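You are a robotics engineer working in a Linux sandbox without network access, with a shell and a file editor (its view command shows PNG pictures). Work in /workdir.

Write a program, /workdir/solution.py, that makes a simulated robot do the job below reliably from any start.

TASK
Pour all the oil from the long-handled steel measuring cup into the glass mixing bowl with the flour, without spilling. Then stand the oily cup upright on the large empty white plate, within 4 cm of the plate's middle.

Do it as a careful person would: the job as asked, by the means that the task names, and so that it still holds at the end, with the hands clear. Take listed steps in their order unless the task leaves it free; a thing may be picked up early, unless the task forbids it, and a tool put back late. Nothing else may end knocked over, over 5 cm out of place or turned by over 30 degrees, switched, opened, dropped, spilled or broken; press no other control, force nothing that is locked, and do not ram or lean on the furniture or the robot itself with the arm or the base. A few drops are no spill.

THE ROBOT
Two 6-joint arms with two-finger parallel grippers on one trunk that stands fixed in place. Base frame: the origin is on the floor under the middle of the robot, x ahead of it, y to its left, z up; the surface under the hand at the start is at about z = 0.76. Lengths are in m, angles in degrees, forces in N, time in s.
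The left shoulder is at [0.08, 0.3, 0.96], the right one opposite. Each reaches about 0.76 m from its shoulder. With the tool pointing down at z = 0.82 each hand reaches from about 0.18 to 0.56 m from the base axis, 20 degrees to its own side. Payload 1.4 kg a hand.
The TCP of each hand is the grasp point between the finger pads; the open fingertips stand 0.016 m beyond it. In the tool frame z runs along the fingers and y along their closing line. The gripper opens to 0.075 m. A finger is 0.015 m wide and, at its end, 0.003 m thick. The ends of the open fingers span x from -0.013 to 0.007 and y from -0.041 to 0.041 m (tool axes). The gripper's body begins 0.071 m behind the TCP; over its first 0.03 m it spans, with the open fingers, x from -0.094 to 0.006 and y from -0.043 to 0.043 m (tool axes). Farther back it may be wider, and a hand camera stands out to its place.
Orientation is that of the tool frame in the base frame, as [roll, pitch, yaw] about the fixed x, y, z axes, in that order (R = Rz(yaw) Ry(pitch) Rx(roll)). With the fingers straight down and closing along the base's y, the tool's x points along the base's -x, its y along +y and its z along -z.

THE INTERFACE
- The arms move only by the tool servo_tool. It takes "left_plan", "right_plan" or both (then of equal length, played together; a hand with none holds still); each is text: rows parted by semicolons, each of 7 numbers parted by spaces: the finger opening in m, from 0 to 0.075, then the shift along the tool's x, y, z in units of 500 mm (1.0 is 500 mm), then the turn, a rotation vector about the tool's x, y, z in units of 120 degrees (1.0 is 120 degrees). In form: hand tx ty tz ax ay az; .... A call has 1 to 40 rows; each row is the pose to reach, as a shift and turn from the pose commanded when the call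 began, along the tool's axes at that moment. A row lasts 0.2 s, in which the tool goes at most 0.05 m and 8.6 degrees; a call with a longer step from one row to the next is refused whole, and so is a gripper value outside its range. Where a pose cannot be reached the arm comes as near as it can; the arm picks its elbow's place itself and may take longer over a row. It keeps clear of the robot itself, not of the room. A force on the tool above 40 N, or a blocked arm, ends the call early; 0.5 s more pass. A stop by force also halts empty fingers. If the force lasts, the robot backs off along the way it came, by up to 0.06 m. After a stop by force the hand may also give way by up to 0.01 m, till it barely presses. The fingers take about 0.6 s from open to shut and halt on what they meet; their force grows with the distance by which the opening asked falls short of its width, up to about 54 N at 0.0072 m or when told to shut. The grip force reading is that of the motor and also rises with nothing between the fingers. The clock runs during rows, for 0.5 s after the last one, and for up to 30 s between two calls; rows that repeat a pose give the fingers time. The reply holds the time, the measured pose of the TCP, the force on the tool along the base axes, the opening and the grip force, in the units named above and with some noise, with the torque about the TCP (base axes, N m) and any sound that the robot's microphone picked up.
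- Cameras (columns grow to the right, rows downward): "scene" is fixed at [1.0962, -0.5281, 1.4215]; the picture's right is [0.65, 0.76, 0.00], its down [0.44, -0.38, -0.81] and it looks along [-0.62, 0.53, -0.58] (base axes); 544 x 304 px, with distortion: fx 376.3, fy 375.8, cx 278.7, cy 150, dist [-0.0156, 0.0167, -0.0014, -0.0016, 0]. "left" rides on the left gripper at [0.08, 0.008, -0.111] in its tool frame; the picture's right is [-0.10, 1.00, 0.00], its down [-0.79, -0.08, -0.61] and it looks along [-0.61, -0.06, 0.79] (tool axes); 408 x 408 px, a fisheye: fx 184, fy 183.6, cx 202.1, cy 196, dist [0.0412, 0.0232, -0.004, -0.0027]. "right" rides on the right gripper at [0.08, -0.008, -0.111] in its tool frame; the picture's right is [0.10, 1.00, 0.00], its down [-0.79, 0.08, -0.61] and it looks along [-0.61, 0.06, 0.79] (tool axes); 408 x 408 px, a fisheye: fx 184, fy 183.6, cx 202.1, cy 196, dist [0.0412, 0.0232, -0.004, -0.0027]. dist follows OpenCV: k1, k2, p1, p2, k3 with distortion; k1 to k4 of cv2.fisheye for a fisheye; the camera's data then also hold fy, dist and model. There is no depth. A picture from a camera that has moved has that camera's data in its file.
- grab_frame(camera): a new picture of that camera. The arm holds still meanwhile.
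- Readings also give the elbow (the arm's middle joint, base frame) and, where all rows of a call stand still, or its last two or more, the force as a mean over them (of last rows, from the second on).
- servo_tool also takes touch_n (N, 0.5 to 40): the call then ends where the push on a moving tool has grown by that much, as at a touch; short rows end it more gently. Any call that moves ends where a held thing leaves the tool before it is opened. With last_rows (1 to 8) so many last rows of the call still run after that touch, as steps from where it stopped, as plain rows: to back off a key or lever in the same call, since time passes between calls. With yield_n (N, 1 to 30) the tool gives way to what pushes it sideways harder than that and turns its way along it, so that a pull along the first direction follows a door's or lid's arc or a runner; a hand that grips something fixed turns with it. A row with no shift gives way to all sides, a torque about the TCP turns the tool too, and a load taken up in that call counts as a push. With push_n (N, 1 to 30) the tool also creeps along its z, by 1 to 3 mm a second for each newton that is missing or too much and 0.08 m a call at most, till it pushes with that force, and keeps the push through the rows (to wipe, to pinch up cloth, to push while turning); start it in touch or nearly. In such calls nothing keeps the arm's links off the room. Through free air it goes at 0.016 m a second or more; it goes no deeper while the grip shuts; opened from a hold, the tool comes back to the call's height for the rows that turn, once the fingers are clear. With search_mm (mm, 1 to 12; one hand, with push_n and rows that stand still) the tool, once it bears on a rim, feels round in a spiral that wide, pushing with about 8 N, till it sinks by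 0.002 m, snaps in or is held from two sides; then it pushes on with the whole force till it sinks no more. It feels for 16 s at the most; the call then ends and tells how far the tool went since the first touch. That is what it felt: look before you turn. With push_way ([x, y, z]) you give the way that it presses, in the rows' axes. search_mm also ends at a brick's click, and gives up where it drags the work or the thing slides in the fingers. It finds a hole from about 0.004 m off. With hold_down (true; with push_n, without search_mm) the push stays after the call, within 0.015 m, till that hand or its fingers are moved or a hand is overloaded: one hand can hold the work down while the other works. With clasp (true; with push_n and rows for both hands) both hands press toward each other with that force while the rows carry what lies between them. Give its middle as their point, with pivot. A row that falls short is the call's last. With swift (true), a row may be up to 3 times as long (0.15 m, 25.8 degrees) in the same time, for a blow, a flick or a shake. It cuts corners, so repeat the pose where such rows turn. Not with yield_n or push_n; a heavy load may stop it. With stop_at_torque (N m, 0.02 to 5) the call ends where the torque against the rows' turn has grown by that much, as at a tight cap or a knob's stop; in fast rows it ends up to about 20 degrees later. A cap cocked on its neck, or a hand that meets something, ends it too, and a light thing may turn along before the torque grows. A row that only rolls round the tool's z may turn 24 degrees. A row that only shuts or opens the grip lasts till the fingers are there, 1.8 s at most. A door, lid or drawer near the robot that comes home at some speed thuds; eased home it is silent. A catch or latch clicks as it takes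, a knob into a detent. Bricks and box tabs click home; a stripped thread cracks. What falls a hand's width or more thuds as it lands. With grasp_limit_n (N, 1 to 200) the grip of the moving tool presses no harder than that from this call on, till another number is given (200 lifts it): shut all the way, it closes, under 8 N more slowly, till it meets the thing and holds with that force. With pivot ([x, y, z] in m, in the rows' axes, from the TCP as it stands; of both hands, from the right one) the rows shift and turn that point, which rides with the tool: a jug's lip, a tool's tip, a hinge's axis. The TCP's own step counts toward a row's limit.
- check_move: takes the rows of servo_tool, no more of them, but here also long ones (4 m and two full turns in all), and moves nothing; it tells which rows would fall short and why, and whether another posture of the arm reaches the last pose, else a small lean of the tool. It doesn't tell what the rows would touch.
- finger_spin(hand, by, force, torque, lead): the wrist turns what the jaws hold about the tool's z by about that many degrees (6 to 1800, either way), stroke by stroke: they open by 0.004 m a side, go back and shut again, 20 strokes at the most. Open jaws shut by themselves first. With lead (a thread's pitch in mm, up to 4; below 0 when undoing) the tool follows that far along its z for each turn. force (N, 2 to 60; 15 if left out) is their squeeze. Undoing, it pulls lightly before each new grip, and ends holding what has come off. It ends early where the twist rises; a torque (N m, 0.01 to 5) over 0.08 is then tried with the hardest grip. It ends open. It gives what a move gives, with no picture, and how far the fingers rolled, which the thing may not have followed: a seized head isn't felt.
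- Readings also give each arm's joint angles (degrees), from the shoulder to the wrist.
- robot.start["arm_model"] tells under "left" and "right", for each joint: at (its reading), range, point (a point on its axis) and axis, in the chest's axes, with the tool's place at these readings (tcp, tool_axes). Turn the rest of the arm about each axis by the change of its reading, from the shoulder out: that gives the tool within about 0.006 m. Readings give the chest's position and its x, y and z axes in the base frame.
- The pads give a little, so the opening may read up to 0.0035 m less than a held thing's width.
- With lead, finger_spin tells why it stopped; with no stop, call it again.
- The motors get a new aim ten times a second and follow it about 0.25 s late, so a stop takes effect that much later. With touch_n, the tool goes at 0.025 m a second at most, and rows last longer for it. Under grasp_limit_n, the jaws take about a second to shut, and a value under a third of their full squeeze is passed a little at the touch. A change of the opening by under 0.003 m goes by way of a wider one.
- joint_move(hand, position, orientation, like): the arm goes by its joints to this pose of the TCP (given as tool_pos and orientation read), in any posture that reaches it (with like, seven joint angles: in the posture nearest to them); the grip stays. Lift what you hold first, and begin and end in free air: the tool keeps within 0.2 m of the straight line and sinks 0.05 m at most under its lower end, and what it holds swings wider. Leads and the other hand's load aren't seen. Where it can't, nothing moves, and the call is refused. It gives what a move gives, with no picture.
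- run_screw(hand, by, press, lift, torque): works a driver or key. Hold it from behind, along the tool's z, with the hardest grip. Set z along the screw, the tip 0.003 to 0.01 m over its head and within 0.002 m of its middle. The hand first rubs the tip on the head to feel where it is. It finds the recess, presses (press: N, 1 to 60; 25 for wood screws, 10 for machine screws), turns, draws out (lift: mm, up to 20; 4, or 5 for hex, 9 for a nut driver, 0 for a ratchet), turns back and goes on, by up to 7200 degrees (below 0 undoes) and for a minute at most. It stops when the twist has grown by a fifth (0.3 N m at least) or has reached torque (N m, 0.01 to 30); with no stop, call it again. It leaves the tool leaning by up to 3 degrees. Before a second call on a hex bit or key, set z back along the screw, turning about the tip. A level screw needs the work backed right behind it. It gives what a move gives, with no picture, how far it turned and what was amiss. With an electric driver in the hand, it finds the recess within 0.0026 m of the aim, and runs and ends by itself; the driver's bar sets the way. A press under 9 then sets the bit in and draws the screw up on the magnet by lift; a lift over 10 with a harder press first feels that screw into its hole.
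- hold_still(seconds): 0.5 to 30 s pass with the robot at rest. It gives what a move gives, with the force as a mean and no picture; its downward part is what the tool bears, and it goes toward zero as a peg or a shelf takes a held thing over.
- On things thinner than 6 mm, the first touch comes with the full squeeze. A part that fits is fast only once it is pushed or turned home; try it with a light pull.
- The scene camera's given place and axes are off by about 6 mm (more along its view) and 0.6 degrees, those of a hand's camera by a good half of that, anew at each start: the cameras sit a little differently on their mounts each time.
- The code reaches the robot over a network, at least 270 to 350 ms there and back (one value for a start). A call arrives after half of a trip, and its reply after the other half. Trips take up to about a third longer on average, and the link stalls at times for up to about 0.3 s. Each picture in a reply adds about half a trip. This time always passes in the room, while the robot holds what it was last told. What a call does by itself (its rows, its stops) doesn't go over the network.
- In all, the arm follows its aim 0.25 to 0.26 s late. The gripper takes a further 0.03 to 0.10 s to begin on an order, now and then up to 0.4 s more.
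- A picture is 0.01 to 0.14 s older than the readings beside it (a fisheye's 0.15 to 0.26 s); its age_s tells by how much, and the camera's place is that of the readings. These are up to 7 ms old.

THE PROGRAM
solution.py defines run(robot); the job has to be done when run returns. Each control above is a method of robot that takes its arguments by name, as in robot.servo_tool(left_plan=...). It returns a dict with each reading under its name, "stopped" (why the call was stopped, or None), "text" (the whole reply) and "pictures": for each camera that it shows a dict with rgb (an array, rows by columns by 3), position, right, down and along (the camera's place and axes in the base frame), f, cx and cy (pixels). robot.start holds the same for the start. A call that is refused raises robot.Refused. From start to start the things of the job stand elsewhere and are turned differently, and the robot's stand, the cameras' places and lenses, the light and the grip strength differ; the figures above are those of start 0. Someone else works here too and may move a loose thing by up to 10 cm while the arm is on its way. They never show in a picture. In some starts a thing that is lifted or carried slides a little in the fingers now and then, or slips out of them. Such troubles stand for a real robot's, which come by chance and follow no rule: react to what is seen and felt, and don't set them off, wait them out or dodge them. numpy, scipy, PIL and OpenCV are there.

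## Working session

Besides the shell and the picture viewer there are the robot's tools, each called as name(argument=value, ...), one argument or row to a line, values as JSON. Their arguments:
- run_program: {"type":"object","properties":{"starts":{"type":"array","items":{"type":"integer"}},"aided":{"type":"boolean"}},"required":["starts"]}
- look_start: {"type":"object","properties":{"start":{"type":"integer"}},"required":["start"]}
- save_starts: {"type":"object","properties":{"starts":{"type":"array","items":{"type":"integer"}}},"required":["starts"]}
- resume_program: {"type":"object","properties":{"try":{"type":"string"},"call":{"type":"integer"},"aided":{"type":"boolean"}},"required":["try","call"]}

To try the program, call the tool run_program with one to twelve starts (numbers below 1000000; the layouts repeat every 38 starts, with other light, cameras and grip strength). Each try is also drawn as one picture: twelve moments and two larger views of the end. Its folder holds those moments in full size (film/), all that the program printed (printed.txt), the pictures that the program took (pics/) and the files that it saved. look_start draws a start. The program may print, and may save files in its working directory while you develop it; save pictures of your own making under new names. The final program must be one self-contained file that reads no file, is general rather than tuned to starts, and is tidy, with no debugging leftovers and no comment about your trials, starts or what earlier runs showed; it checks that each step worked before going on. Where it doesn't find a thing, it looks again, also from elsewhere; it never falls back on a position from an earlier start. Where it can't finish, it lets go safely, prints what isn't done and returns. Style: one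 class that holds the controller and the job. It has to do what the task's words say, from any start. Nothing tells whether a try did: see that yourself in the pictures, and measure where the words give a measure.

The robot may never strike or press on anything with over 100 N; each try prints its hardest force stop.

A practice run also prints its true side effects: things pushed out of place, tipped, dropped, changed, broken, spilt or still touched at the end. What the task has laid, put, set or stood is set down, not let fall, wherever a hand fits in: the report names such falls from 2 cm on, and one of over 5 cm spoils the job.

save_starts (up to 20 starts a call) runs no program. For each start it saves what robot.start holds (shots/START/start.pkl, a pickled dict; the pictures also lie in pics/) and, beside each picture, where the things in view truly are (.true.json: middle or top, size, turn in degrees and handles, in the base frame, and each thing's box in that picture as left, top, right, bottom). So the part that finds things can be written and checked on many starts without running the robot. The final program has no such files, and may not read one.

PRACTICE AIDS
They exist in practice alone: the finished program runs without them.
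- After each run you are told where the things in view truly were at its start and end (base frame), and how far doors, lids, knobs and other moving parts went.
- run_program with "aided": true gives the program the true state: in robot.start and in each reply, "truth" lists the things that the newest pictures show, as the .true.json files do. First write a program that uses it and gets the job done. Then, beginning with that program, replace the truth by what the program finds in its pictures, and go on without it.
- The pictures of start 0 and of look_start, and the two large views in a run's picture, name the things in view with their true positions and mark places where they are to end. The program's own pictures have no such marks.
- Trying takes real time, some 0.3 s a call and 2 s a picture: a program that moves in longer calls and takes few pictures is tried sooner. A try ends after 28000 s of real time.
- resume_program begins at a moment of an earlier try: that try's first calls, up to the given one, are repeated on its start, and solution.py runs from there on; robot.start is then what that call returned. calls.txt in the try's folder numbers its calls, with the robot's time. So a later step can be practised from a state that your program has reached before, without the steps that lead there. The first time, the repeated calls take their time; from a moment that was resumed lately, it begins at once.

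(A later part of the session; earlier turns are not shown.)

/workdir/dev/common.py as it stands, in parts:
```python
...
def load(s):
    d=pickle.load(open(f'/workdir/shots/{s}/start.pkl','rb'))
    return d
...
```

```bash
cd /workdir && cat dev/p_job.py
```

```text
# ---------------------------------------------------------------- the job

# For each thing: how it is found, the least score that counts, and the room it takes (radius, top).
THINGS = {"plate": (plate_score, 0.45, PLATE_RADIUS, PLATE_TOP), "bowl": (flour_score, 0.55, BOWL_RADIUS, BOWL_TOP),
          "dish": (dish_score, 0.2, DISH_RADIUS, DISH_TOP), "bottle": (cap_score, 0.35, BOTTLE_RADIUS, BOTTLE_TOP)}
PARKED = {"left": frame([0.33, 0.42, 1.08], aim(20, 30)), "right": frame([0.33, -0.42, 1.08], aim(-20, 30))}
LOOKOUTS = {"left": frame([0.45, 0.2, 1.08], aim(-20, 32)), "right": frame([0.45, -0.2, 1.08], aim(20, 32))}
OPEN, FIRM = 0.04, 40.0
MOST_STEPS, MOST_MISSES, MOST_POURS = 30, 6, 3


class Job:
    """Moves the arms, keeps track of the things on the table and works through the task."""

    def __init__(self, robot):
        self.robot = robot
        self.reading = robot.start
        self.opening = {side: OPEN for side in SIDES}
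        self.command = {side: self.read_joints(side) for side in SIDES}
        self.droop = {side: np.zeros(6) for side in SIDES}      # what each joint's command must add for its load
        self.offsets = {side: np.zeros(6) for side in SIDES}    # how far each joint truly lies from its reading
        self.stopped = None                                     # the arm that was stopped and has yet to recover
        self.scene, self.scene_shift = None, np.zeros(3)        # the shift brings that camera into line with the hand
        self.things, self.freed = {}, set()                     # their places; those looked at anew with empty hands
        self.cup = None                                         # its pose where it stands or last stood
        self.side = self.grip = None                            # the hand that holds it, and that hand's pose on it
        self.full, self.pours, self.misses = True, 0, 0

    # ---- moving

    def read_pose(self, side):
        angles = self.reading[f"{side}_orientation"]
        return frame(self.reading[f"{side}_tool_pos"], Rotation.from_euler("xyz", angles, degrees=True).as_matrix())

    def read_joints(self, side):
        return joints_for(side, self.read_pose(side))[0]

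    def pose(self, side):
        """The tool's true pose, as far as it is known."""
        return arm_at(side, self.read_joints(side) + self.offsets[side])[0]

    def play(self, side, poses, openings=None, **options):
        """One call of the arm. The rows lead the poses by the joints' lag and droop."""
        wanted, before = joints_for(side, poses)[0] - self.offsets[side], self.read_joints(side)
        lead, commands = self.command[side] - before - self.droop[side], [self.command[side]]
        for joints, step in zip(wanted, np.diff(wanted, axis=0, prepend=[before])):
            lead = np.clip(lead + 3 * step, -JOINT_LAG, JOINT_LAG)
            commands.append(one_row_toward(side, commands[-1], joints + lead + self.droop[side]))
        steps = np.linalg.inv(arm_at(side, commands[0])[0]) @ arm_at(side, np.array(commands[1:]))[0]
        openings = np.full(len(steps), self.opening[side]) if openings is None else openings
        self.opening[side] = openings[-1]
        rows = np.column_stack([openings, steps[:, :3, 3] / 0.5,
                                Rotation.from_matrix(steps[:, :3, :3]).as_rotvec(degrees=True) / 120])
        plan = "; ".join(" ".join(f"{number:.5f}" for number in row) for row in rows)
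        self.reading = self.robot.servo_tool(**{f"{side}_plan": plan}, **options)
        self.command[side] = self.read_joints(side)
        if self.reading["stopped"]:
            self.stopped = side
            raise InterruptedError(f"The {side} arm was stopped: {self.reading['stopped']}")
        if "out of reach" in self.reading["text"]:
            self.command[side] += lead + self.droop[side]
        else:
            self.command[side] = commands[-1]
            self.droop[side] += 0.7 * (commands[-1] - lead - self.read_joints(side) - self.droop[side])

    def follow(self, side, path, speed, legs=1):
        """Go along a path at up to this speed (m/s), in legs that each start and end gently."""
        def duration(curve):
            samples = curve(np.linspace(0, 1, 21))
            distance, degrees = apart(samples[:-1], samples[1:])
            return 20 * 1.5 * max(distance.max(), degrees.max() / 170) / speed

        for first, last in itertools.pairwise(np.linspace(0, 1, max(legs, int(duration(path) / 7) + 1) + 1)):
            off = np.linalg.inv(path(np.array([first]))[0]) @ self.pose(side)

            def leg(shares):
                return path(first + shares * (last - first)) @ line(off, np.eye(4))(shares)

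            shares = np.linspace(0, 1, int(np.clip(np.ceil(duration(leg) / 0.2), 2, 39)) + 1)[1:]
            self.play(side, leg(np.append(shares ** 2 * (3 - 2 * shares), 1.0)))

    def settle(self, side, goal, within):
        """Work the soft joints up to a pose close by. Returns the distance that is left."""
        for _ in range(4):
            distance, degrees = apart(self.pose(side), goal)
            if distance < within and degrees < 500 * within:
                break
            self.follow(side, line(self.pose(side), goal), 0.06)
        return apart(self.pose(side), goal)[0]

    def go(self, side, goal, speed, within):
        self.follow(side, line(self.pose(side), goal), speed)
        return self.settle(side, goal, within)

    def travel(self, side, goal, within):
        """Swing to a pose, clear of everything."""
        grip = self.grip if side == self.side else None
        path = best_sweep(side, self.pose(side), goal, self.posts(), grip)
        if path is None:
            raise RuntimeError(f"the {side} arm has no clear way")
        self.follow(side, path, 0.2 if grip is None else 0.1 if self.full else 0.14)
        self.settle(side, goal, within)

    def set_fingers(self, side, opening, goal):
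        """Open or shut the fingers slowly while the hand goes to a pose close by."""
        shares = np.minimum(np.arange(1, 13) / 9, 1.0)
        self.play(side, line(self.pose(side), goal)(shares), self.opening[side] + shares * (opening - self.opening[side]))

    def tighten(self, side):
        """Where the shut fingers press only lightly, have them press with their full force."""
        if self.reading[f"{side}_grasp_force"] < FIRM:
            for newtons in (50, 200):
                self.play(side, np.array([self.pose(side)] * 3), grasp_limit_n=newtons)

    def rise(self, side):
        """Lift the hand above everything on the table; it leans forward so that its camera goes straight up."""
        hand, leaning = shifted(self.pose(side), 0.05 * UP), aim(0, 35)
        self.follow(side, line(self.pose(side), hand), 0.1)
        above = at_height(hand[:3, 3] + (hand[:3, :3] - leaning) @ HAND_CAMERA, PARKED[side][2, 3])
        self.follow(side, line(hand, frame(above, leaning)), 0.2)

    def park(self):
        """Take the empty hands out of the cameras' way."""
        for side in SIDES:
            if apart(self.pose(side), PARKED[side])[0] > 0.05:
                self.travel(side, PARKED[side], 0.03)

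    # ---- seeing

    def posts(self):
        return [(*xy, *THINGS[name][2:]) for name, xy in self.things.items()]

    def held_cup(self):
        return self.pose(self.side) @ np.linalg.inv(self.grip)

    def look(self, camera):
        """A new picture, with the camera's place corrected, its colours balanced and the arms masked."""
        picture = dict(self.robot.grab_frame(camera=camera)["pictures"][camera])
        fix = self.pose(camera) @ np.linalg.inv(self.read_pose(camera)) if camera in SIDES else frame(self.scene_shift)
        picture["position"] = place(fix, np.array([picture["position"]]))[0]
        for axis in ("right", "down", "along"):
            picture[axis] = fix[:3, :3] @ picture[axis]
        picture.update(colours=balanced(picture), hidden=np.zeros(picture["rgb"].shape[:2], np.uint8))
        for side in SIDES:
            middles, radius = link_balls(side, self.read_joints(side), 8)
            picture = masked(picture, np.insert(middles, 3, radius + 0.01, axis=1))
            picture = masked(picture, moved_balls(self.pose(side), HAND_BALLS))
        return picture

    def find_things(self, picture, strictness=1.0):
        """The places of the things that a picture shows. With the cup in hand they are sought near their last places."""
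        known = {}
        if self.grip is not None:
            picture, known = masked(picture, moved_balls(self.held_cup(), CUP_COVER)), self.things
        places = {name: peak(score(picture), strictness * least, known.get(name))
                  for name, (score, least, *_) in THINGS.items()}
        return {name: xy for name, xy in places.items() if xy is not None}

    def find_cup(self, picture):
        """Pose of the cup if it is seen standing on the table or on the plate, else None."""
        rim = RIM
        xy = peak(mouth_score(picture, rim), 0.45)
        if xy is not None and "plate" in self.things and np.linalg.norm(xy - self.things["plate"]) < PLATE_RADIUS:
            rim = PLATE_FLOOR + CUP_HEIGHT
            xy = peak(mouth_score(picture, rim), 0.4, xy)
        if xy is None:
            return None
        score = handle_score(picture, standing(xy, 0.0, rim))
        if self.cup is not None and np.linalg.norm(xy - self.cup[:2, 3]) < 0.04:
            score += favouring(self.cup, 0.15)
        return standing(xy, YAWS[np.argmax(score)], rim)

    def find_mouth(self, cup):
        """The middle of the cup's mouth if the scene picture shows it near this pose, else None."""
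        xy = peak(mouth_score(self.scene, cup[2, 3]), 0.4, cup[:2, 3], 0.035)
        return None if xy is None else at_height(xy, cup[2, 3])

    def survey(self):
        """Look over the table and note where the things are. Returns the names of those that were seen."""
        self.scene = self.look("scene")
        found = self.find_things(self.scene)
        self.things.update(found)
        return set(found)

    def search(self):
        """Find the cup and the things, first with the scene camera; for what that misses, the hands look too."""
        for _ in range(2):
            self.park()
            seen = self.survey()
            cup = self.find_cup(self.scene)
            for side in SIDES:
                if cup is not None and {"bowl", "plate"} <= seen and (self.cup is not None or seen == set(THINGS)):
                    break
                self.travel(side, LOOKOUTS[side], 0.03)
                picture = self.look(side)
                self.park()
                found = self.find_things(picture)
                shifts = [self.things[name] - found[name] for name in seen & set(found)]
                shift = np.median(shifts, 0) if shifts else np.zeros(2)
                self.things.update({name: xy + shift for name, xy in found.items() if name not in seen})
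                seen |= set(found)
                if cup is None:
                    cup = self.find_cup(dict(picture, position=picture["position"] + at_height(shift, 0.0)))
            missing = ["cup"] * (cup is None) + sorted({"plate", "bowl" if self.full else "plate"} - seen)
            if not missing:
                self.cup = cup
                return
        raise RuntimeError(f"the {' and the '.join(missing)} could not be found")

    def has_stayed(self, name):
        """Whether a thing is seen where it was, if only in part. Failing that, the cup is set down to free the view."""
        before = self.things[name]
        if name in self.survey():
            return np.linalg.norm(self.things[name] - before) < 0.025
        glimpses = [self.find_things(picture, 0.5).get(name, np.inf) for picture in (self.scene, self.look(self.side))]
        if name in self.freed or any(np.linalg.norm(xy - before) < 0.035 for xy in glimpses):
            return True
        self.freed.add(name)
        self.set_aside()
        return False

    def check_oil(self, cup):
        """After a pour, note whether the scene picture still shows oil in the cup."""
        middle = self.find_mouth(cup)
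        if self.pours and middle is not None:
            self.full = oil_share(self.scene, middle) > 0.1

    def check_grip(self):
        """Note where the scene picture shows the level cup to be, relative to the hand that holds it."""
        cup = self.held_cup()
        middle = self.find_mouth(cup)
        if middle is not None:
            self.grip = np.linalg.inv(frame(middle, cup[:3, :3])) @ self.pose(self.side)

    def sight_cup(self, side, grip):
        """Come down toward a grip and fix the cup in the hand's camera on the way. True if the views agree.

        The cup stands level at a known height, so the views also show how far the arm's joints are off.
        """
        first, offsets, views = self.cup, self.offsets[side], []
        votes = favouring(first, 0.08) + 0.5 * handle_score(self.scene, first)
        for lift in SIGHT_LIFTS:
            self.go(side, raised(side, self.cup @ seated(grip), lift), 0.08, 0.015)
            off, askew = (0.006, 1.5) if views else (0.015, 3.0)
            picture = self.look(side)
            seen, match = fit_cup(picture, self.cup, off, askew)
            votes += handle_score(picture, seen) / len(SIGHT_LIFTS)
            if match > 0.52 and apart(seen, self.cup)[0] < 3.5 * off:
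                views.append((self.read_joints(side), np.linalg.inv(self.pose(side)) @ seen))
                self.offsets[side], self.cup, misfit = reconcile(side, views, first)
        yaw = YAWS[np.argmax(votes)] if votes.max() > 0.5 else bearing(self.cup[:3, 0])
        if len(views) < 2 or misfit > 2.0 or abs(wrap(yaw - bearing(self.cup[:3, 0]))) > 10:
            self.offsets[side], self.cup = offsets, standing(first[:2, 3], yaw, first[2, 3])
            return False
        shift = self.cup[:3, 3] - first[:3, 3]
        self.scene_shift = self.scene_shift + shift
        self.things = {name: xy + shift[:2] for name, xy in self.things.items()}
        return True

    # ---- planning

    def to_pour(self):
        return self.full and self.pours < MOST_POURS

    def prospects(self):
        """For each hand and grip of the handle, the ease of the rest of the job, or else of its next step."""
        posts, grips = self.posts(), HANDLE_GRIPS
        stand = np.array([[best_stand(side, grip, self.things["plate"], posts)[0] for grip in grips] for side in SIDES])
        if not self.to_pour():
            return dict(zip(SIDES, stand))
        pour = np.array([[best_pour(side, grip, self.things["bowl"], posts)[0] for grip in grips] for side in SIDES])
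        both = np.minimum(pour, stand)
        return dict(zip(SIDES, both if both.max() > 0.1 else pour))

    def resting_places(self, cup):
        """Poses on bare cloth round the cup's present place, and what each is worth for taking it up again.

        They lie between the things that stand on the table, and so well within its edges. Where the job cannot
        go on from a pose, it is worth the more the nearer it is to one from which it can.
        """
        posts, prospects = self.posts(), self.prospects()
        spots = GRID[::10, ::10][clutter(masked(self.scene, moved_balls(cup, CUP_COVER)))[::10, ::10] < 0.1]
        discs = np.array([(*self.cup[:2, 3], 0.02)] + [(x, y, radius - 0.012) for x, y, radius, _ in posts])
        spots = spots[among(spots, discs) & (gap(at_height(spots, TABLE)[:, None], CUP_RADIUS + 0.025, posts) > 0)]
        if not len(spots):
            raise RuntimeError("there is no free place to set the cup down")
        distances = np.linalg.norm(spots - cup[:2, 3], axis=1)
        spots = spots[distances < distances.min() + 0.29]
        targets = standing(spots[:, None], np.arange(-180, 180, 10.0))
        value = np.max([handle_ease(side, targets, posts, prospects[side]).max(-1) for side in SIDES], 0)
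        distance, degrees = apart(targets[:, :, None], targets[value >= min(value.max(), 0.15)])
        value = np.where(value > 0.15, value, -0.3 - np.min(2 * distance + degrees / 50, -1))
        distance, degrees = apart(cup, targets)
        worth = ndimage.uniform_filter1d(value, 5, mode="wrap") - 1.2 * distance - degrees / 600
        return targets.reshape(-1, 4, 4), worth.ravel()

    def choose_grip(self):
        """(hand, grip): by the handle if the job can go on from there, else so as to move the cup to where it can."""
        posts, prospects = self.posts(), self.prospects()
        values = np.array([handle_ease(side, self.cup, posts, prospects[side]) for side in SIDES])
        hand, way = np.unravel_index(np.argmax(values), values.shape)
        if values.max() > 0.1:
            return SIDES[hand], HANDLE_GRIPS[way]
        targets, worth = self.resting_places(self.cup)
        shifts = {side: best_shift(side, shift_grips(side, self.cup, posts), targets, worth, posts) for side in SIDES}
        side = max(SIDES, key=lambda name: shifts[name][0])
        if shifts[side][1] is None:
            raise RuntimeError("neither hand can reach the cup")
        return side, shifts[side][1]

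    # ---- the steps

    def pinches(self, side):
        """Whether the shut fingers have something between them."""
        return self.reading[f"{side}_opening"] > 0.00015

    def take(self, side, grip):
        """Come to the cup, pinch it and lift it. Where anything is amiss, the hand backs off instead."""
        self.misses += 1
        if self.misses > MOST_MISSES:
            raise RuntimeError("the cup could not be taken up")
        self.travel(side, raised(side, self.cup @ seated(grip), SIGHT_LIFTS[0]), 0.03)
        self.survey()
        cup = self.find_cup(self.scene)
        if cup is not None and apart(cup, self.cup)[0] > 0.03:
            return
        if not self.sight_cup(side, grip) or pick_ease(side, self.cup, grip, self.posts(), 0.03) < -0.15:
            return
        seat = self.cup @ seated(grip)
        self.go(side, raised(side, backed_off(seat), 0.03), 0.06, 0.005)
        if roll_of(grip):
            self.go(side, backed_off(seat), 0.05, 0.003)
        if self.go(side, seat, 0.04, 0.003) > 0.007:
            return self.withdraw(side)
        self.set_fingers(side, 0.0, touching(self.cup, grip))
        self.tighten(side)
        if not self.pinches(side) or self.reading[f"{side}_opening"] > (0.005 if roll_of(grip) else 0.013):
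            return self.let_go(side, seat)
        self.side, self.grip, self.misses = side, grip, 0
        self.go(side, lifted(side, self.cup, grip, CARRY_LIFT), 0.04, 0.008)

    def withdraw(self, side):
        """Take the open hand off the cup and up."""
        if roll_of(self.pose(side)):
            self.go(side, backed_off(self.pose(side)), 0.05, 0.01)
        self.go(side, raised(side, self.pose(side), SIGHT_LIFTS[-1]), 0.08, 0.02)

    def let_go(self, side, seat):
        """Open the fingers on the way to a pose in which they stand free of the cup, and withdraw."""
        self.side = self.grip = None
        self.droop[side] = np.zeros(6)
        self.set_fingers(side, OPEN, seat)
        self.settle(side, seat, 0.003)
        self.withdraw(side)

    def lower(self, target):
        """Let the cup down in small steps until it no longer follows because it touches."""
        side, tool = self.side, touching(target, self.grip)
        self.go(side, raised(side, tool, 0.025), 0.04, 0.004)
        shortfall = 0.0
        for _ in range(16):
            before = levelled(self.held_cup())[2, 3] - target[2, 3]
            self.follow(side, line(self.pose(side), shifted(tool, (before - 0.005) * UP)), 0.03)
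            after = levelled(self.held_cup())[2, 3] - target[2, 3]
            shortfall = max(0.0, shortfall + 0.003 - (before - after))
            if shortfall > (0.004 if after < 0.01 else 0.016) or after < -0.015:
                break

    def release(self):
        """Let the cup that touches settle on its foot."""
        self.cup = levelled(self.held_cup())
        self.let_go(self.side, self.cup @ seated(self.grip))

    def set_down(self, target):
        self.travel(self.side, lifted(self.side, target, self.grip, CARRY_LIFT), 0.01)
        self.lower(target)
        self.release()

    def set_aside(self):
        """Stand the cup on the table where a hand can go on with it."""
        target = best_shift(self.side, [(1.0, self.grip)], *self.resting_places(self.held_cup()), self.posts())[2]
        self.set_down(self.cup if target is None else target)

    def pour(self):
        """Carry the cup over the bowl and, once the bowl is seen to be still there, empty it."""
        side, grip = self.side, self.grip
        for lift in (0.02, 0.0):
            value, way = best_pour(side, grip, self.things["bowl"], self.posts())
            if value < -0.1:
                return self.set_aside()
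            ready = pouring(self.things["bowl"], grip, way, np.zeros(1))[0]
            self.travel(side, raised(side, ready, lift), 0.01)
            if lift and not self.has_stayed("bowl"):
                return

        def rolling(first, last):
            return lambda shares: pouring(self.things["bowl"], grip, way, first + shares * (last - first))

        self.follow(side, rolling(0, 0.3), 0.09, 2)
        self.settle(side, rolling(0, 0.3)(np.ones(1))[0], 0.006)
        self.follow(side, rolling(0.3, 1), 0.06, 4)
        self.reading = self.robot.hold_still(seconds=4.0)
        overturned = self.held_cup()[2, 2] < -0.15 and self.pinches(side)
        self.follow(side, rolling(1, 0), 0.12, 3)
        self.full, self.pours = not overturned, self.pours + 1
        self.go(side, raised(side, ready, 0.02), 0.08, 0.01)

    def set_on_plate(self):
        """Carry the cup over the plate and, once the plate is seen to be still there, stand it in its middle."""
        value, target = best_stand(self.side, self.grip, self.things["plate"], self.posts())
        if value > -0.1:
            self.travel(self.side, lifted(self.side, target, self.grip, 0.06), 0.01)
            if not self.has_stayed("plate"):
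                return
            self.check_oil(self.held_cup())
            if self.to_pour():
                return
            self.check_grip()
            value, target = best_stand(self.side, self.grip, self.things["plate"], self.posts())
        if value > -0.1:
            self.set_down(target)
        else:
            self.set_aside()

    def on_plate(self):
        """Whether both the cup's body and its middle, counting the handle, are near the middle of the plate."""
        ends = place(self.cup, np.array([[0, 0, 0], [(HANDLE_END - CUP_RADIUS) / 2, 0, 0]]))
        return np.linalg.norm(ends[:, :2] - self.things["plate"], axis=1).max() < 0.035

    def recover(self):
        """After a stop: bring the cup level and up if it is still held, else open the hand and lift it."""
        side, self.stopped = self.stopped, None
        if side == self.side and self.pinches(side):
            self.go(side, lifted(side, levelled(self.held_cup()), self.grip, 0.03), 0.08, 0.01)
        else:
            self.let_go(side, self.pose(side))

    def advance(self):
        """Do the next step that the state of things calls for. True once the job is seen to be done."""
        if self.stopped:
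            self.recover()
        elif self.grip is None:
            self.search()
            self.check_oil(self.cup)
            if not self.to_pour() and self.on_plate():
                return True
            self.take(*self.choose_grip())
        elif not self.pinches(self.side):
            self.let_go(self.side, self.pose(self.side))
        else:
            self.survey()
            if not roll_of(self.grip):
                self.set_aside()
            elif self.to_pour():
                self.pour()
            else:
                self.set_on_plate()
        return False

    def work(self):
        for side in SIDES:
            self.rise(side)
        for _ in range(MOST_STEPS):
            try:
                if self.advance():
                    return
            except InterruptedError as stop:
                print(stop)
        raise RuntimeError("it took too many attempts")

    def give_up(self):
        """Put the cup back where it stood and take the hands away."""
        if self.stopped:
            self.recover()
        if self.grip is not None:
            self.set_down(self.cup)
        self.park()

    def run(self):
        troubles = (RuntimeError, InterruptedError, self.robot.Refused)
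        try:
            self.work()
            print("The cup stands on the plate;", "oil may be left in it." if self.full else "its oil is in the bowl.")
        except troubles as trouble:
            undone = "the oil is not poured and the cup" if self.full else "the oil is poured, but the cup"
            print(f"Not done: {undone} does not stand in the middle of the plate ({trouble}).")
            try:
                self.give_up()
            except troubles as further:
                print(f"The hands could not be taken clear ({further}).")


def run(robot):
    Job(robot).run()
```

```bash
cd /workdir && cat dev/p_plan.py dev/p_dev.py && cat dev/tr.sh && ls runs | tail -30
```

```text
# ---------------------------------------------------------------- ways to hold, pour and set down

# A grip is the tool's pose in the frame of the cup that it holds.
DIP = 15.0
ASIDES = (0, 20, 40, 65, 90, 115)
RIM_PINCHES = ((34, 0), (42, 0), (50, 0), (56, 0), (61, 0), (58, 0.008), (62, 0.008))     # tilt, how far short
POUR_HEIGHT, POUR_ROLL = BOWL_TOP + 0.085, 108.0
SIGHT_LIFTS, CARRY_LIFT = (0.16, 0.125, 0.09), 0.045
PAST_MIDDLE = 0.021


def handle_grip(hand, aside):
    """The handle lies flat between the pads, with the hand's camera to the left (hand 1) or to the right (-1).

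    The level tool comes from the handle's end, or from so many degrees aside.
    """
    return frame([0.083, 0.0, -0.001], aim(180.0 - hand * aside, 90.0) @ turn("z", 90.0 * hand))


HANDLE_GRIPS = np.array([handle_grip(hand, aside) for hand in (-1, 1) for aside in ASIDES])


def rim_grip(yaw, hand, tilt, short):
    """The fingers pinch the wall, to the tool's left (hand 1) or right (-1) of the cup's middle.

    A pinch that stops short, with the fingertips, reaches a cup that stands farther off.
    """
    beside = (CUP_RADIUS - 0.003) * heading(yaw + 90.0 * hand)
    return frame(beside + (0.001 - short) * heading(yaw) - (0.009 - 0.4 * short) * UP, aim(yaw, tilt))


def roll_of(tool):
    """1 or -1 where the fingers close upright, as on the handle; 0 where they close level."""
    return np.round(tool[..., 2, 1])


def seated(grip):
    """The open hand's pose at the standing cup: at the handle it dips, so that its body clears the table."""
    pivot = frame([0.0, 0.0, 0.008])
    return grip @ pivot @ frame(np.zeros(3), turn("x", DIP * roll_of(grip))) @ np.linalg.inv(pivot)


def backed_off(tool):
    """The pose from which the hand slides onto the handle, and to which it withdraws before it rises."""
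    return shifted(tool, -0.075 * np.abs(roll_of(tool))[..., None] * heading(bearing(tool[..., :3, 2])))


def standing(xy, yaw, rim=RIM):
    """Pose of the upright cup."""
    return frame(at_height(xy, rim), turn("z", yaw))


def levelled(cup):
    """The pose into which a leaning cup settles when it is let go on the lowest point of its foot."""
    foot = cup[:3, 3] - CUP_HEIGHT * cup[:3, 2]
    return standing(foot, bearing(cup[:3, 0]), foot[2] - CUP_FOOT_RADIUS * np.hypot(*cup[:2, 2]) + CUP_HEIGHT)


def touching(cup, grip):
    """The tool's pose at which the held cup comes to touch the place where it is to stand."""
    tool = cup @ seated(grip)
    return shifted(tool, cup[:3, 3] - levelled(tool @ np.linalg.inv(grip))[:3, 3])


def lifted(side, cup, grip, lift):
    """The tool's pose with the cup held so far above its place, as nearly level as the arm can hold it there."""
    poses = raised(side, line(cup @ grip, touching(cup, grip))(np.linspace(0, 1, 6)), lift)
    return poses[np.argmax(np.minimum(reach_ease(side, poses), 0.0))]


def among(spots, discs):
    """Which spots lie within the convex hull of discs (x, y, radius)."""
    ways = heading(np.arange(0, 360, 15))[:, :2].T
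    return np.all(spots @ ways <= (discs[:, :2] @ ways + discs[:, 2:]).max(0), -1)


def pick_ease(side, cups, grips, posts, lift=SIGHT_LIFTS[0]):
    """Ease of coming to standing cups in these grips, or of leaving them, by way of a pose so far above."""
    tool = cups @ seated(grips)
    return np.min([ease(side, pose, posts) for pose in (tool, backed_off(tool), raised(side, tool, lift))], 0)


def pouring(bowl, grip, ways, shares):
    """Tool poses along a pour, which rolls the hand, camera downward, with the cup's lip over the bowl.

    A way is (bearing of the hand from the cup, its swing while it rolls, offset along, offset across).
    """
    yaw, swing, along, across = np.moveaxis(np.asarray(ways)[..., None, :], -1, 0)
    offset = along[..., None] * heading(yaw) + (across + 0.012 * roll_of(grip))[..., None] * heading(yaw + 90)
    rotation = turn("z", yaw + swing * (shares - 0.5)) @ turn("x", roll_of(grip) * POUR_ROLL * shares)
    return frame(at_height(bowl, POUR_HEIGHT) + offset, rotation @ turn("z", -bearing(-grip[:3, 2]))) @ grip


def best_pour(side, grip, bowl, posts):
    """(ease, way) of the best way to pour."""
    homeward = bearing(BASE[side][:2] - bowl)
    ways = np.array(list(itertools.product(homeward + np.arange(-40, 41, 10), (-20, 0, 20),
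                                           (-0.015, 0.0, 0.015, 0.03), (-0.018, 0.0, 0.018))))
    values = ease(side, pouring(bowl, grip, ways, np.linspace(0, 1, 4)), posts, grip).min(1)
    best = np.argmax(np.minimum(values, 0.8) - np.sum((ways[:, 1:] / [100, 0.05, 0.05]) ** 2, 1))
    return values[best], ways[best]


def best_stand(side, grip, plate, posts):
    """(ease, cup pose) of the best way to stand the cup on the plate, with cup and handle astride its middle."""
    aside = np.arange(-70, 71, 10)
    yaws = bearing(BASE[side][:2] - plate) + aside - bearing(-grip[:3, 2])
    cups = standing(plate - PAST_MIDDLE * heading(yaws)[:, :2], yaws, PLATE_FLOOR + CUP_HEIGHT)
    values = pick_ease(side, cups, grip, [post for post in posts if post[:2] != tuple(plate)], 0.08)
    best = np.argmax(np.minimum(values, 0.8) - np.abs(aside) / 600)
    return values[best], cups[best]


def handle_ease(side, cups, posts, afterwards):
    """For cup poses and each of the handle's grips, the ease of taking it and of what is to follow in that grip.

    Grips along the handle hold more of it, and so count for more.
    """
    values = np.minimum(pick_ease(side, cups[..., None, :, :], HANDLE_GRIPS, posts), np.minimum(afterwards, 0.7))
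    return values * (1 - np.tile(ASIDES, 2) / 400)


def shift_grips(side, cup, posts):
    """(ease, grip) for the ways in which this hand can take the cup just to move it."""
    outward = bearing(cup[:3, 3] - BASE[side]) - bearing(cup[:3, 0])
    options = [(1.0, grip) for grip in HANDLE_GRIPS]
    for aside, hand, (tilt, short) in itertools.product(range(-70, 71, 10), (-1, 1), RIM_PINCHES):
        grip = rim_grip(outward + aside, hand, tilt, short)
        spans = np.linalg.norm(place(grip, HAND_BALLS[:, :3])[:, None] - HANDLE_BALLS[:, :3], axis=-1)
        if (spans - HAND_BALLS[:, 3:] - HANDLE_BALLS[:, 3]).min() > 0.02:
            options.append((0.25 if short else 1.0, grip))
    values = pick_ease(side, cup, np.array([grip for _, grip in options]), posts)
    return [(min(value, most), grip) for value, (most, grip) in zip(values, options) if value >= 0]


def best_shift(side, grips, targets, worth, posts):
    """(score, grip, target) of the best way to set the cup down at one of the targets, given what each is worth."""
    best = (-np.inf, None, None)
    for taking, grip in grips:
        moving = np.minimum(taking, pick_ease(side, targets, grip, posts, 0.07))
        scores = np.where(moving < 0, -np.inf, worth + np.sqrt(np.clip(moving, 0, 0.5)) + 0.5 * abs(roll_of(grip)))
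        if scores.max() > best[0]:
            best = (scores.max(), grip, targets[np.argmax(scores)])
    return best




# ================= DEV ONLY
import pickle, traceback, time
np.set_printoptions(precision=1, suppress=True, linewidth=200)
LOG = []; STACK = []; OUT = []; EXTRA = True
def say(*a): OUT.append(' '.join(str(x) for x in a))
class Rec:
    def __init__(s, r): s.r = r; s.start = r.start; s.Refused = r.Refused; s.last = r.start; s.job = None; s.n = 0; s.truth = {}
    def __getattr__(s, name):
        def call(**kw):
            o = getattr(s.r, name)(**kw); s.n += 1
            if 'time_s' in o and 'left_tool_pos' in o: s.last = o
            for t in o.get('truth', []): s.truth[t['name']] = t
            j = s.job
            LOG.append(dict(n=s.n, call=name, kw=kw, out=o, last={k: v for k, v in s.last.items() if k not in ('pictures', 'arm_model')}, stack=list(STACK),
                            state=pickle.loads(pickle.dumps({k: v for k, v in vars(j).items() if k not in ('robot', 'reading', 'scene')}))))
            if o.get('stopped'): say('  STOP', s.n, o['stopped'])
            return o
        return call
def true_cup(job):
    c = job.robot.truth.get('measuring cup')
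    return f"TRUE {np.array(c['centre'])*1e3} yaw {c['yaw']} tilt {c['tilt']} h {np.array(c['handles'][0])*1e3}" if c else ''
def wrapm(name, after=None, before=None):
    f = getattr(Job, name)
    def g(self, *a, **k):
        STACK.append(name)
        if before: before(self, *a)
        try: r = f(self, *a, **k)
        finally: STACK.pop()
        if after: after(self, r, *a)
        return r
    setattr(Job, name, g)
def head(self): return f"{self.robot.n:3d} t{self.reading['time_s']:.0f} {'/'.join(STACK[1:])}"
def a_play(self, r, side, poses, *a):
    P = self.pose(side); G = poses[-1]
    say(head(self), side[0], len(poses), 'pos', P[:3, 3] * 1e3, 'err', (P - G)[:3, 3] * 1e3, Rotation.from_matrix(P[:3, :3] @ G[:3, :3].T).as_rotvec(degrees=True), 'op %.1f/%.0f' % (1e3 * self.reading[side + '_opening'], self.reading[side + '_grasp_force']), ('low %.1f' % (1e3 * levelled(self.held_cup())[2, 3]) if self.side else ''), 'dr', self.droop[side][1:4], 'F', self.reading[side + '_wrist_force'])
def a_survey(self, r, *a): say(head(self), 'survey', {k: (v * 1e3).round().tolist() for k, v in self.things.items()}, 'missing', set(THINGS) - set(r), true_cup(self))
def a_sight(self, r, side, *a): say(head(self), 'sight', r, 'cup', self.cup[:3, 3] * 1e3, '%.1f' % bearing(self.cup[:3, 0]), 'offsets', self.offsets[side], 'shift', self.scene_shift * 1e3, true_cup(self))
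def a_mouth(self, r, cup): say(head(self), 'mouth', None if r is None else ((r - cup[:3, 3]) * 1e3, 'oil %.2f' % oil_share(self.scene, r)))
def a_things(self, r, p, *a): say(head(self), 'things', p['model'][:4], {k: (v * 1e3).round().tolist() for k, v in r.items()}) if p['model'] == 'fisheye' else 0
_rec = reconcile
def reconcile(*a):
    r = _rec(*a); say('      misfit %.2f' % r[2]); return r
def a_find(self, r, *a): say(head(self), 'find_cup', None if r is None else (r[:3, 3] * 1e3, bearing(r[:3, 0])))
def b_take(self, side, grip): 
    t = self.cup @ grip; m = f"take {side} {('R' if roll_of(grip) < 0 else 'L') + '%.0f' % abs(wrap(bearing(grip[:3, 2]) - 180)) if roll_of(grip) else 'rim'} az {bearing(t[:3, 2]):.0f} tilt {np.degrees(np.arccos(-t[2, 2])):.0f}"; say(head(self), m); print(m, end='; ')
def snap(self, *a):
    if EXTRA and self.side:
        STACK.append('snap'); self.robot.grab_frame(camera=self.side); self.robot.grab_frame(camera='scene'); STACK.pop()
        c = self.pose(self.side) @ np.linalg.inv(self.grip)
        say(head(self), 'snap believed', place(c, np.array([[.0435, 0, -.026]]))[0] * 1e3, '%.0f' % bearing(c[:3, 0]), 'tilt %.0f' % np.degrees(np.arccos(min(1, c[2, 2]))), true_cup(self))
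_fit = fit_cup
_hs = handle_score
def handle_score(p, c):
    r = _hs(p, c); k = np.argmax(r); say('      match h%.2f@%.0f/%.2f' % (r[k], YAWS[k], r[np.abs(wrap(YAWS - YAWS[k])) > 20].max())); return r
def fit_cup(*a, **k):
    r = _fit(*a, **k); say('      match %.2f moved %.0f' % (r[1], 1e3 * apart(r[0], a[1])[0])); return r
for n in [n for n in vars(Job) if not n.startswith('_') and n not in ('run', 'work', 'pose', 'read_pose', 'read_joints', 'posts', 'held_cup', 'to_pour', 'pinches')]:
    wrapm(n, dict(play=a_play, survey=a_survey, sight_cup=a_sight, find_cup=a_find, find_mouth=a_mouth, find_things=a_things, travel=lambda s, r, side, *a: snap(s) if side == s.side else 0, take=snap, lower=snap, pour=snap).get(n), dict(take=b_take).get(n))
def run(robot):
    rec = Rec(robot); job = Job(rec); rec.job = job
    LOG.append(dict(n=0, call='start', out=robot.start))
    try: job.run()
    except Exception: say(traceback.format_exc()); print(traceback.format_exc()[-600:])
    finally:
        pickle.dump(LOG, open('log.pkl', 'wb')); open('trace.txt', 'w').write('\n'.join(OUT))
#!/bin/bash
# tr.sh run [from to]: compact trace
f=/workdir/runs/$1/trace.txt
if [ -n "$2" ]; then awk -v a=$2 -v b=$3 '{n=$1+0} ($1 ~ /^[0-9]+$/ ){cur=n} (cur>=a && cur<=b)' $f | sed -E 's/ F \[.*//; s/ +/ /g; s/\/follow//; s/ h \[.*//; s/np.float64//; s/array//; s/\.0([],])/\1/g' | cut -c1-200
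else grep -E " sight |snap|find_cup|STOP|match|misfit|mouth|things fish| take (left|right)|set_fingers|Error" $f | sed -E 's/ F \[.*//; s/ +/ /g; s/np.float64//; s/array//; s/ h \[.*//; s/ err .* op/ op/; s/ dr .*//; s/snap believed//; s/\.0([],])/\1/g; s/ ([a-z_]+\/)+/ /' | awk '/^ (match|misfit)/{printf "%s;",$0; next}{print}' | cut -c1-260; fi
017_start37
018_start1
018_start10
018_start12
018_start18
018_start5
018_start7
019_start10
020_start1
020_start10
020_start23
020_start33
020_start34
020_start35
021_start1
022_start113
022_start115
022_start48
022_start56
022_start66
022_start70
022_start76
023_start114
023_start151
023_start61
023_start71
023_start72
023_start73
023_start81
023_start94
```

```bash
cd /workdir && for r in 022_start70 022_start76 023_start114 023_start71 023_start151 022_start48; do echo == $r; grep -E "take/(set_fingers|tighten)" runs/$r/trace.txt | sed -E 's/ pos .* op/ op/; s/ dr .*//' ; done; grep -n "grasp_limit" runs/022_start70/calls.txt | head -5 | cut -c1-400
```

```text
== 022_start70
 19 t47 take/set_fingers l 12 op 2.2/9 
 20 t48 take/tighten l 3 op 2.2/10 
 21 t50 take/tighten l 3 op 2.2/10 
== 022_start76
 18 t44 take/set_fingers l 12 op 6.7/54 
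 52 t126 take/set_fingers r 12 op 2.7/10 
 53 t128 take/tighten r 3 op 2.7/10 
 54 t129 take/tighten r 3 op 2.7/10 
115 t280 take/set_fingers r 12 op 1.2/54 
== 023_start114
 18 t53 take/set_fingers l 12 op 7.7/22 
 19 t54 take/tighten l 3 op 7.7/21 
 20 t56 take/tighten l 3 op 7.7/21 
 57 t139 take/set_fingers l 12 op 2.1/54 
== 023_start71
 18 t50 take/set_fingers l 12 op 7.9/32 
 19 t52 take/tighten l 3 op 8.0/31 
 20 t53 take/tighten l 3 op 8.0/32 
 49 t142 take/set_fingers r 12 op 7.3/36 
 50 t143 take/tighten r 3 op 7.3/37 
 51 t144 take/tighten r 3 op 7.3/36 
 86 t222 take/set_fingers l 12 op 1.7/54 
== 023_start151
 19 t51 take/set_fingers l 12 op 6.6/32 
 20 t53 take/tighten l 3 op 6.6/32 
 21 t54 take/tighten l 3 op 6.6/32 
 43 t126 take/set_fingers l 12 op 2.5/52 
== 022_start48
 19 t48 take/set_fingers r 12 op 2.3/11 
 20 t49 take/tighten r 3 op 2.0/59 
 21 t50 take/tighten r 3 op 2.0/59 
 83 t194 take/set_fingers l 12 op 1.7/59 
```

```bash
cd /workdir && cat > solution.py <<'EOF'
import numpy as np
def run(robot):
    def play(ops, move=0.0, **k):
        rows = "; ".join(f"{o:.5f} 0 0 {move*min(1,(i+1)/9):.5f} 0 0 0" for i, o in enumerate(ops))
        t0 = play.t
        r = robot.servo_tool(left_plan=rows, **k); play.t = r['time_s']
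        return f"{1e3*r['left_opening']:.1f}/{r['left_grasp_force']:.0f}({r['time_s']-t0:.1f}s)"
    play.t = 0
    ramp = 0.04 * (1 - np.minimum(np.arange(1, 13) / 9, 1.0))
    tests = {'ramp': ramp, 'direct': np.zeros(4), 'ramp7': np.append(np.linspace(0.036, 0.007, 8), [0, 0, 0, 0]),
             'slow': np.append(np.linspace(0.038, 0.0, 20), [0, 0, 0]), 'to2': np.append(np.linspace(0.036, 0.002, 9), [0, 0, 0])}
    for name, ops in tests.items():
        out = []
        for k in range(8):
            play([0.04] * 3)
            out.append(play(ops, 0.008 * (-1) ** (k + 1)))
        print(name, ' '.join(out))
EOF
```

```text
(no output)
```

run_program(
  starts=[70],
  aided=true,
)

```text
start 70: the program ran to its end; ended at 222 s after 80 calls; force stops 0; side effects: none; picture: runs/024_start70/film.png
truly, at the start (base frame, m): measuring cup middle [0.679, 0.018, 0.786], turned 37.0 degrees; glass mixing bowl middle [0.596, -0.218, 0.805], turned 135.0 degrees; side plate middle [0.689, 0.327, 0.77], turned -175.0 degrees; oil bottle middle [0.431, -0.222, 0.868], turned 135.0 degrees; bottle cap middle [0.431, -0.222, 0.97], turned 135.0 degrees; striped place mat middle [0.556, -0.456, 0.761], turned 135.0 degrees; plate middle [0.476, -0.065, 0.776], turned 135.0 degrees; striped place mat middle [0.294, -0.17, 0.761], turned -137.0 degrees; egg middle [0.719, -0.16, 0.783], turned 139.0 degrees; food cover middle [0.599, -0.577, 0.84], turned 128.0 degrees; measuring spoon middle [0.778, -0.207, 0.771], turned -4.0 degrees; fried meat patty middle [0.681, -0.525, 0.773], turned -120.0 degrees; saucer middle [0.681, -0.524, 0.775], turned 135.0 degrees; striped place mat middle [0.826, -0.254, 0.761], turned 135.0 degrees;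 whisk middle [0.826, -0.252, 0.779], turned -146.0 degrees; striped place mat middle [0.338, -0.643, 0.761], turned 135.0 degrees
truly, at the end (base frame, m): measuring cup middle [0.679, 0.018, 0.786], turned 37.0 degrees; glass mixing bowl middle [0.596, -0.218, 0.805], turned 135.0 degrees; side plate middle [0.689, 0.327, 0.77], turned -175.0 degrees; oil bottle middle [0.431, -0.222, 0.868], turned 135.0 degrees; bottle cap middle [0.431, -0.222, 0.97], turned 135.0 degrees; striped place mat middle [0.556, -0.456, 0.761], turned 135.0 degrees; plate middle [0.476, -0.065, 0.776], turned 135.0 degrees; striped place mat middle [0.294, -0.17, 0.761], turned -137.0 degrees; egg middle [0.719, -0.16, 0.783], turned 139.0 degrees; measuring spoon middle [0.778, -0.207, 0.771], turned -4.0 degrees; food cover middle [0.599, -0.577, 0.84], turned 128.0 degrees; fried meat patty middle [0.681, -0.525, 0.773], turned -120.0 degrees; saucer middle [0.681, -0.524, 0.775], turned 135.0 degrees; striped place mat middle [0.826, -0.254, 0.761], turned 135.0 degrees; whisk middle [0.826, -0.252, 0.779], turned -146.0 degrees; striped place mat middle [0.338, -0.643, 0.761], turned 135.0 degrees
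ramp 0.2/40(3.5s) 0.0/40(3.4s) 0.4/40(3.3s) 0.0/40(3.4s) 0.0/37(3.2s) 0.4/40(3.3s) 0.2/40(3.4s) 0.0/40(3.4s)
direct 0.0/41(1.8s) 0.0/40(1.9s) 0.2/40(2.0s) 0.0/40(2.0s) 0.5/40(1.9s) 0.1/40(1.8s) 0.0/40(2.0s) 0.2/40(1.8s)
ramp7 0.2/40(4.3s) 0.0/37(4.2s) 0.0/37(3.3s) 0.0/38(4.0s) 0.2/41(4.2s) 0.0/40(4.7s) 0.0/40(4.4s) 0.0/40(4.9s)
slow 0.1/40(5.9s) 0.0/38(6.2s) 0.0/40(6.7s) 0.2/40(6.2s) 0.0/40(5.8s) 0.0/40(5.9s) 0.0/40(6.6s) 0.1/41(6.4s)
to2 0.0/40(3.7s) 0.0/40(3.2s) 0.1/40(3.4s) 0.3/40(3.5s) 0.0/40(3.6s) 0.0/40(3.5s) 0.0/40(3.3s) 0.0/40(3.6s)
```

```bash
cd /workdir && sed -n 18,22p runs/022_start70/calls.txt | cut -c1-900; cat > /tmp/op.py <<'EOF'
import pickle,glob,numpy as np
for r in sorted(glob.glob('/workdir/runs/02[023]_start*')):
    L=pickle.load(open(r+'/log.pkl','rb'))
    ops=[];
    for e in L[1:]:
        s=e['state']
        if e['call']=='servo_tool' and s['side'] and abs(s['grip'][2,1])>.5:
            ops.append((e['out'][s['side']+'_opening']*1e3,e['out'][s['side']+'_grasp_force']))
    o=np.array(ops); print(r[-12:],len(o),'op mean %.2f sd %.2f min %.2f max %.2f'%(o[:,0].mean(),o[:,0].std(),o[:,0].min(),o[:,0].max()),'F %.0f..%.0f'%(o[:,1].min(),o[:,1].max()))
EOF
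python3 /tmp/op.py
```

```text
18 43.5 s servo_tool
19 46.8 s servo_tool
20 48.2 s servo_tool
21 49.7 s servo_tool
22 54.1 s servo_tool
s/020_start1 32 op mean 1.69 sd 0.18 min 1.60 max 2.10 F 54..56
/020_start10 29 op mean 1.84 sd 0.08 min 1.80 max 2.00 F 58..60
/020_start23 28 op mean 0.77 sd 0.30 min 0.60 max 1.70 F 55..57
/020_start33 26 op mean 1.57 sd 0.25 min 1.40 max 2.00 F 55..56
/020_start34 26 op mean 1.88 sd 0.13 min 1.80 max 2.10 F 60..61
/020_start35 25 op mean 1.77 sd 0.07 min 1.50 max 1.90 F 59..60
022_start113 26 op mean 1.84 sd 0.06 min 1.80 max 2.00 F 51..52
022_start115 23 op mean 1.66 sd 0.23 min 1.50 max 2.00 F 55..56
/022_start48 38 op mean 1.54 sd 0.25 min 1.30 max 2.00 F 58..60
/022_start56 30 op mean 2.13 sd 0.04 min 2.10 max 2.20 F 8..10
/022_start66 30 op mean 1.80 sd 0.14 min 1.70 max 2.00 F 52..54
/022_start70 33 op mean 0.89 sd 0.44 min 0.70 max 2.30 F 9..53
/022_start76 42 op mean 2.00 sd 0.64 min 1.20 max 2.70 F 9..54
023_start114 25 op mean 1.81 sd 0.17 min 1.70 max 2.10 F 54..55
023_start151 27 op mean 1.10 sd 0.60 min 0.80 max 2.50 F 51..53
/023_start61 24 op mean 1.66 sd 0.15 min 1.50 max 1.90 F 55..56
/023_start71 26 op mean 1.47 sd 0.13 min 1.40 max 1.70 F 54..56
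/023_start72 28 op mean 1.86 sd 0.16 min 1.70 max 2.20 F 59..60
/023_start73 26 op mean 1.78 sd 0.06 min 1.60 max 1.80 F 60..60
/023_start81 26 op mean 1.83 sd 0.04 min 1.80 max 1.90 F 59..60
/023_start94 25 op mean 1.66 sd 0.12 min 1.60 max 1.90 F 52..53
```

```bash
cd /workdir && python3 - <<'EOF'
import pickle
L=pickle.load(open('runs/022_start70/log.pkl','rb'))
e=L[19]; print(e['n'], e['kw']); print(e['out']['text'][:1500])
for r in ('020_start34','023_start151','023_start71'):
    L=pickle.load(open(f'runs/{r}/log.pkl','rb'))
    for e in L[1:]:
        if e['out'].get('stopped'):
            s=e['state']['side']; print(r,e['n'],e['out']['stopped'],e['out'][s+'_opening'],e['out'][s+'_grasp_force'])
EOF
```

```text
19 {'left_plan': '0.03556 -0.00043 -0.00061 0.00221 0.00029 0.00001 0.00053; 0.03111 -0.00011 0.00006 0.00515 0.00012 0.00000 0.00021; 0.02667 0.00022 0.00074 0.00809 -0.00005 -0.00000 -0.00010; 0.02222 0.00054 0.00142 0.01102 -0.00022 -0.00000 -0.00042; 0.01778 0.00087 0.00210 0.01396 -0.00039 -0.00001 -0.00074; 0.01333 0.00120 0.00278 0.01689 -0.00056 -0.00001 -0.00105; 0.00889 0.00153 0.00345 0.01982 -0.00073 -0.00002 -0.00137; 0.00444 0.00185 0.00413 0.02275 -0.00090 -0.00002 -0.00169; 0.00000 0.00218 0.00481 0.02567 -0.00107 -0.00003 -0.00200; 0.00000 0.00218 0.00481 0.02567 -0.00107 -0.00003 -0.00200; 0.00000 0.00218 0.00481 0.02567 -0.00107 -0.00003 -0.00200; 0.00000 0.00218 0.00481 0.02567 -0.00107 -0.00003 -0.00200'}
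time_s: 46.8
left_tool_pos: [0.7251, 0.033, 0.8149]
left_orientation: [-103.8, 0.5, -118.4]
left_wrist_force: [-6.7, 2.3, 2.4]
left_mean force: [-9.78, 3.39, 3.73]
left_torque: [0.0, -0.06, -0.03]
left_opening: 0.0022
left_grasp_force: 9.0
left_joint angles: [15.6, 79.6, 0.0, 56.5, -32.0, 77.8, 86.4]
left_elbow: [0.3302, 0.2254, 1.009]
right_tool_pos: [0.329, -0.4199, 1.0831]
right_orientation: [-180.0, 30.6, 160.0]
right_wrist_force: [0.8, 0.1, 1.6]
right_mean force: [1.55, -0.15, 0.99]
right_torque: [-0.02, -0.01, -0.05]
right_opening: 0.0399
right_grasp_force: 0.0
right_joint angles: [-24.8, -9.8, 0.0, 92.1, 67.1, 87.5, -4.2]
right_elbow: [0.0373, -0.293, 1.2203]
left joints allow a turn about the tool's z of: [200.0, -30.0]
chest position: [-0.0002, -0.0, 0.9599]
chest axes: [[1.0, 0.0, 0.0], [0.0, 1.0, 0.0], [0.0, 0.0, 1.0]]
020_start34 24 stopped in row 19 (left hand): the held thing left the tool; the commanded pose is now the measured one 0.0 45.8
023_start151 27 stopped in row 19 (left hand): the held thing left the tool; the commanded pose is now the measured one 0.0 37.3
```

```bash
cd /workdir && cat > solution.py <<'EOF'
import numpy as np
SHIFT = np.array([0.00218, 0.00481, 0.02567])
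def run(robot):
    def play(ops, way=0.0, **k):
        rows = "; ".join(f"{o:.5f} " + " ".join(f"{v:.5f}" for v in way * SHIFT * min(1, (i + 1) / 9)) + " 0 0 0" for i, o in enumerate(ops))
        r = robot.servo_tool(left_plan=rows, **k)
        play.f = r['left_grasp_force']
        return f"{1e3*r['left_opening']:.1f}/{r['left_grasp_force']:.0f}"
    ramp = 0.04 * (1 - np.minimum(np.arange(1, 13) / 9, 1.0))
    tests = {'ramp': ramp, 'ramp8': np.append(np.linspace(0.036, 0.008, 8), [0, 0, 0, 0]), 'ramp12': np.append(np.linspace(0.036, 0.012, 8), [0, 0, 0, 0])}
    for name, ops in tests.items():
        out = []
        for k in range(12):
            s = play(ops, 1)
            if play.f < 45:
                s += '>' + play([0.007]) + '>' + play([0, 0, 0])
            out.append(s)
            play(0.04 - ramp, -1)
        print(name, ' '.join(out))
EOF
```

```text
(no output)
```

resume_program(
  try="022_start70",
  call=18,
)

```text
start 70: the program ran to its end; ended at 300 s after 86 calls; force stops 0; side effects: none; picture: runs/025_start70/film.png
truly, at the start (base frame, m): measuring cup middle [0.679, 0.018, 0.786], turned 37.0 degrees; glass mixing bowl middle [0.596, -0.218, 0.805], turned 135.0 degrees; side plate middle [0.689, 0.327, 0.77], turned -175.0 degrees; oil bottle middle [0.431, -0.222, 0.868], turned 135.0 degrees; bottle cap middle [0.431, -0.222, 0.97], turned 135.0 degrees; striped place mat middle [0.556, -0.456, 0.761], turned 135.0 degrees; plate middle [0.476, -0.065, 0.776], turned 135.0 degrees; striped place mat middle [0.294, -0.17, 0.761], turned -137.0 degrees; egg middle [0.719, -0.16, 0.783], turned 139.0 degrees; food cover middle [0.599, -0.577, 0.84], turned 128.0 degrees; measuring spoon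 middle [0.778, -0.207, 0.771], turned -4.0 degrees; fried meat patty middle [0.681, -0.525, 0.773], turned -120.0 degrees; saucer middle [0.681, -0.524, 0.775], turned 135.0 degrees; striped place mat middle [0.826, -0.254, 0.761], turned 135.0 degrees; whisk middle [0.826, -0.252, 0.779], turned -146.0 degrees; striped place mat middle [0.338, -0.643, 0.761], turned 135.0 degrees
truly, at the end (base frame, m): measuring cup middle [0.68, 0.008, 0.786], turned 58.0 degrees; glass mixing bowl middle [0.596, -0.218, 0.805], turned 135.0 degrees; side plate middle [0.689, 0.327, 0.77], turned -175.0 degrees; egg middle [0.719, -0.16, 0.783], turned 139.0 degrees; measuring spoon middle [0.778, -0.207, 0.771], turned -4.0 degrees; bottle cap middle [0.431, -0.222, 0.97], turned 135.0 degrees; plate middle [0.476, -0.065, 0.776], turned 135.0 degrees; whisk middle [0.826, -0.252, 0.779], turned -146.0 degrees; striped place mat middle [0.826, -0.254, 0.761], turned 135.0 degrees; oil bottle middle [0.431, -0.222, 0.868], turned 135.0 degrees; striped place mat middle [0.338, -0.643, 0.761], turned 135.0 degrees; striped place mat middle [0.556, -0.456, 0.761], turned 135.0 degrees; food cover middle [0.599, -0.577, 0.84], turned 128.0 degrees; striped place mat middle [0.294, -0.17, 0.761], turned -137.0 degrees
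ramp 2.1/9>6.8/1>1.5/52 0.1/51 0.0/44>5.9/0>0.0/42 0.0/48 0.0/45>5.8/1>0.4/46 0.1/45>6.4/0>0.2/42 0.0/45>5.8/0>0.2/44 0.1/46 0.0/45>6.2/0>0.0/41 0.0/46 0.1/42>6.7/0>0.0/44 0.0/45
ramp8 0.0/48 0.0/47 0.0/49 0.0/46 0.0/48 0.2/48 0.3/48 0.0/49 0.1/48 0.0/51 0.0/52 0.0/46
ramp12 0.0/49 0.2/50 0.1/51 0.0/49 0.2/50 0.4/51 0.0/51 0.0/47 0.1/52 0.1/48 0.0/50 0.1/51
```

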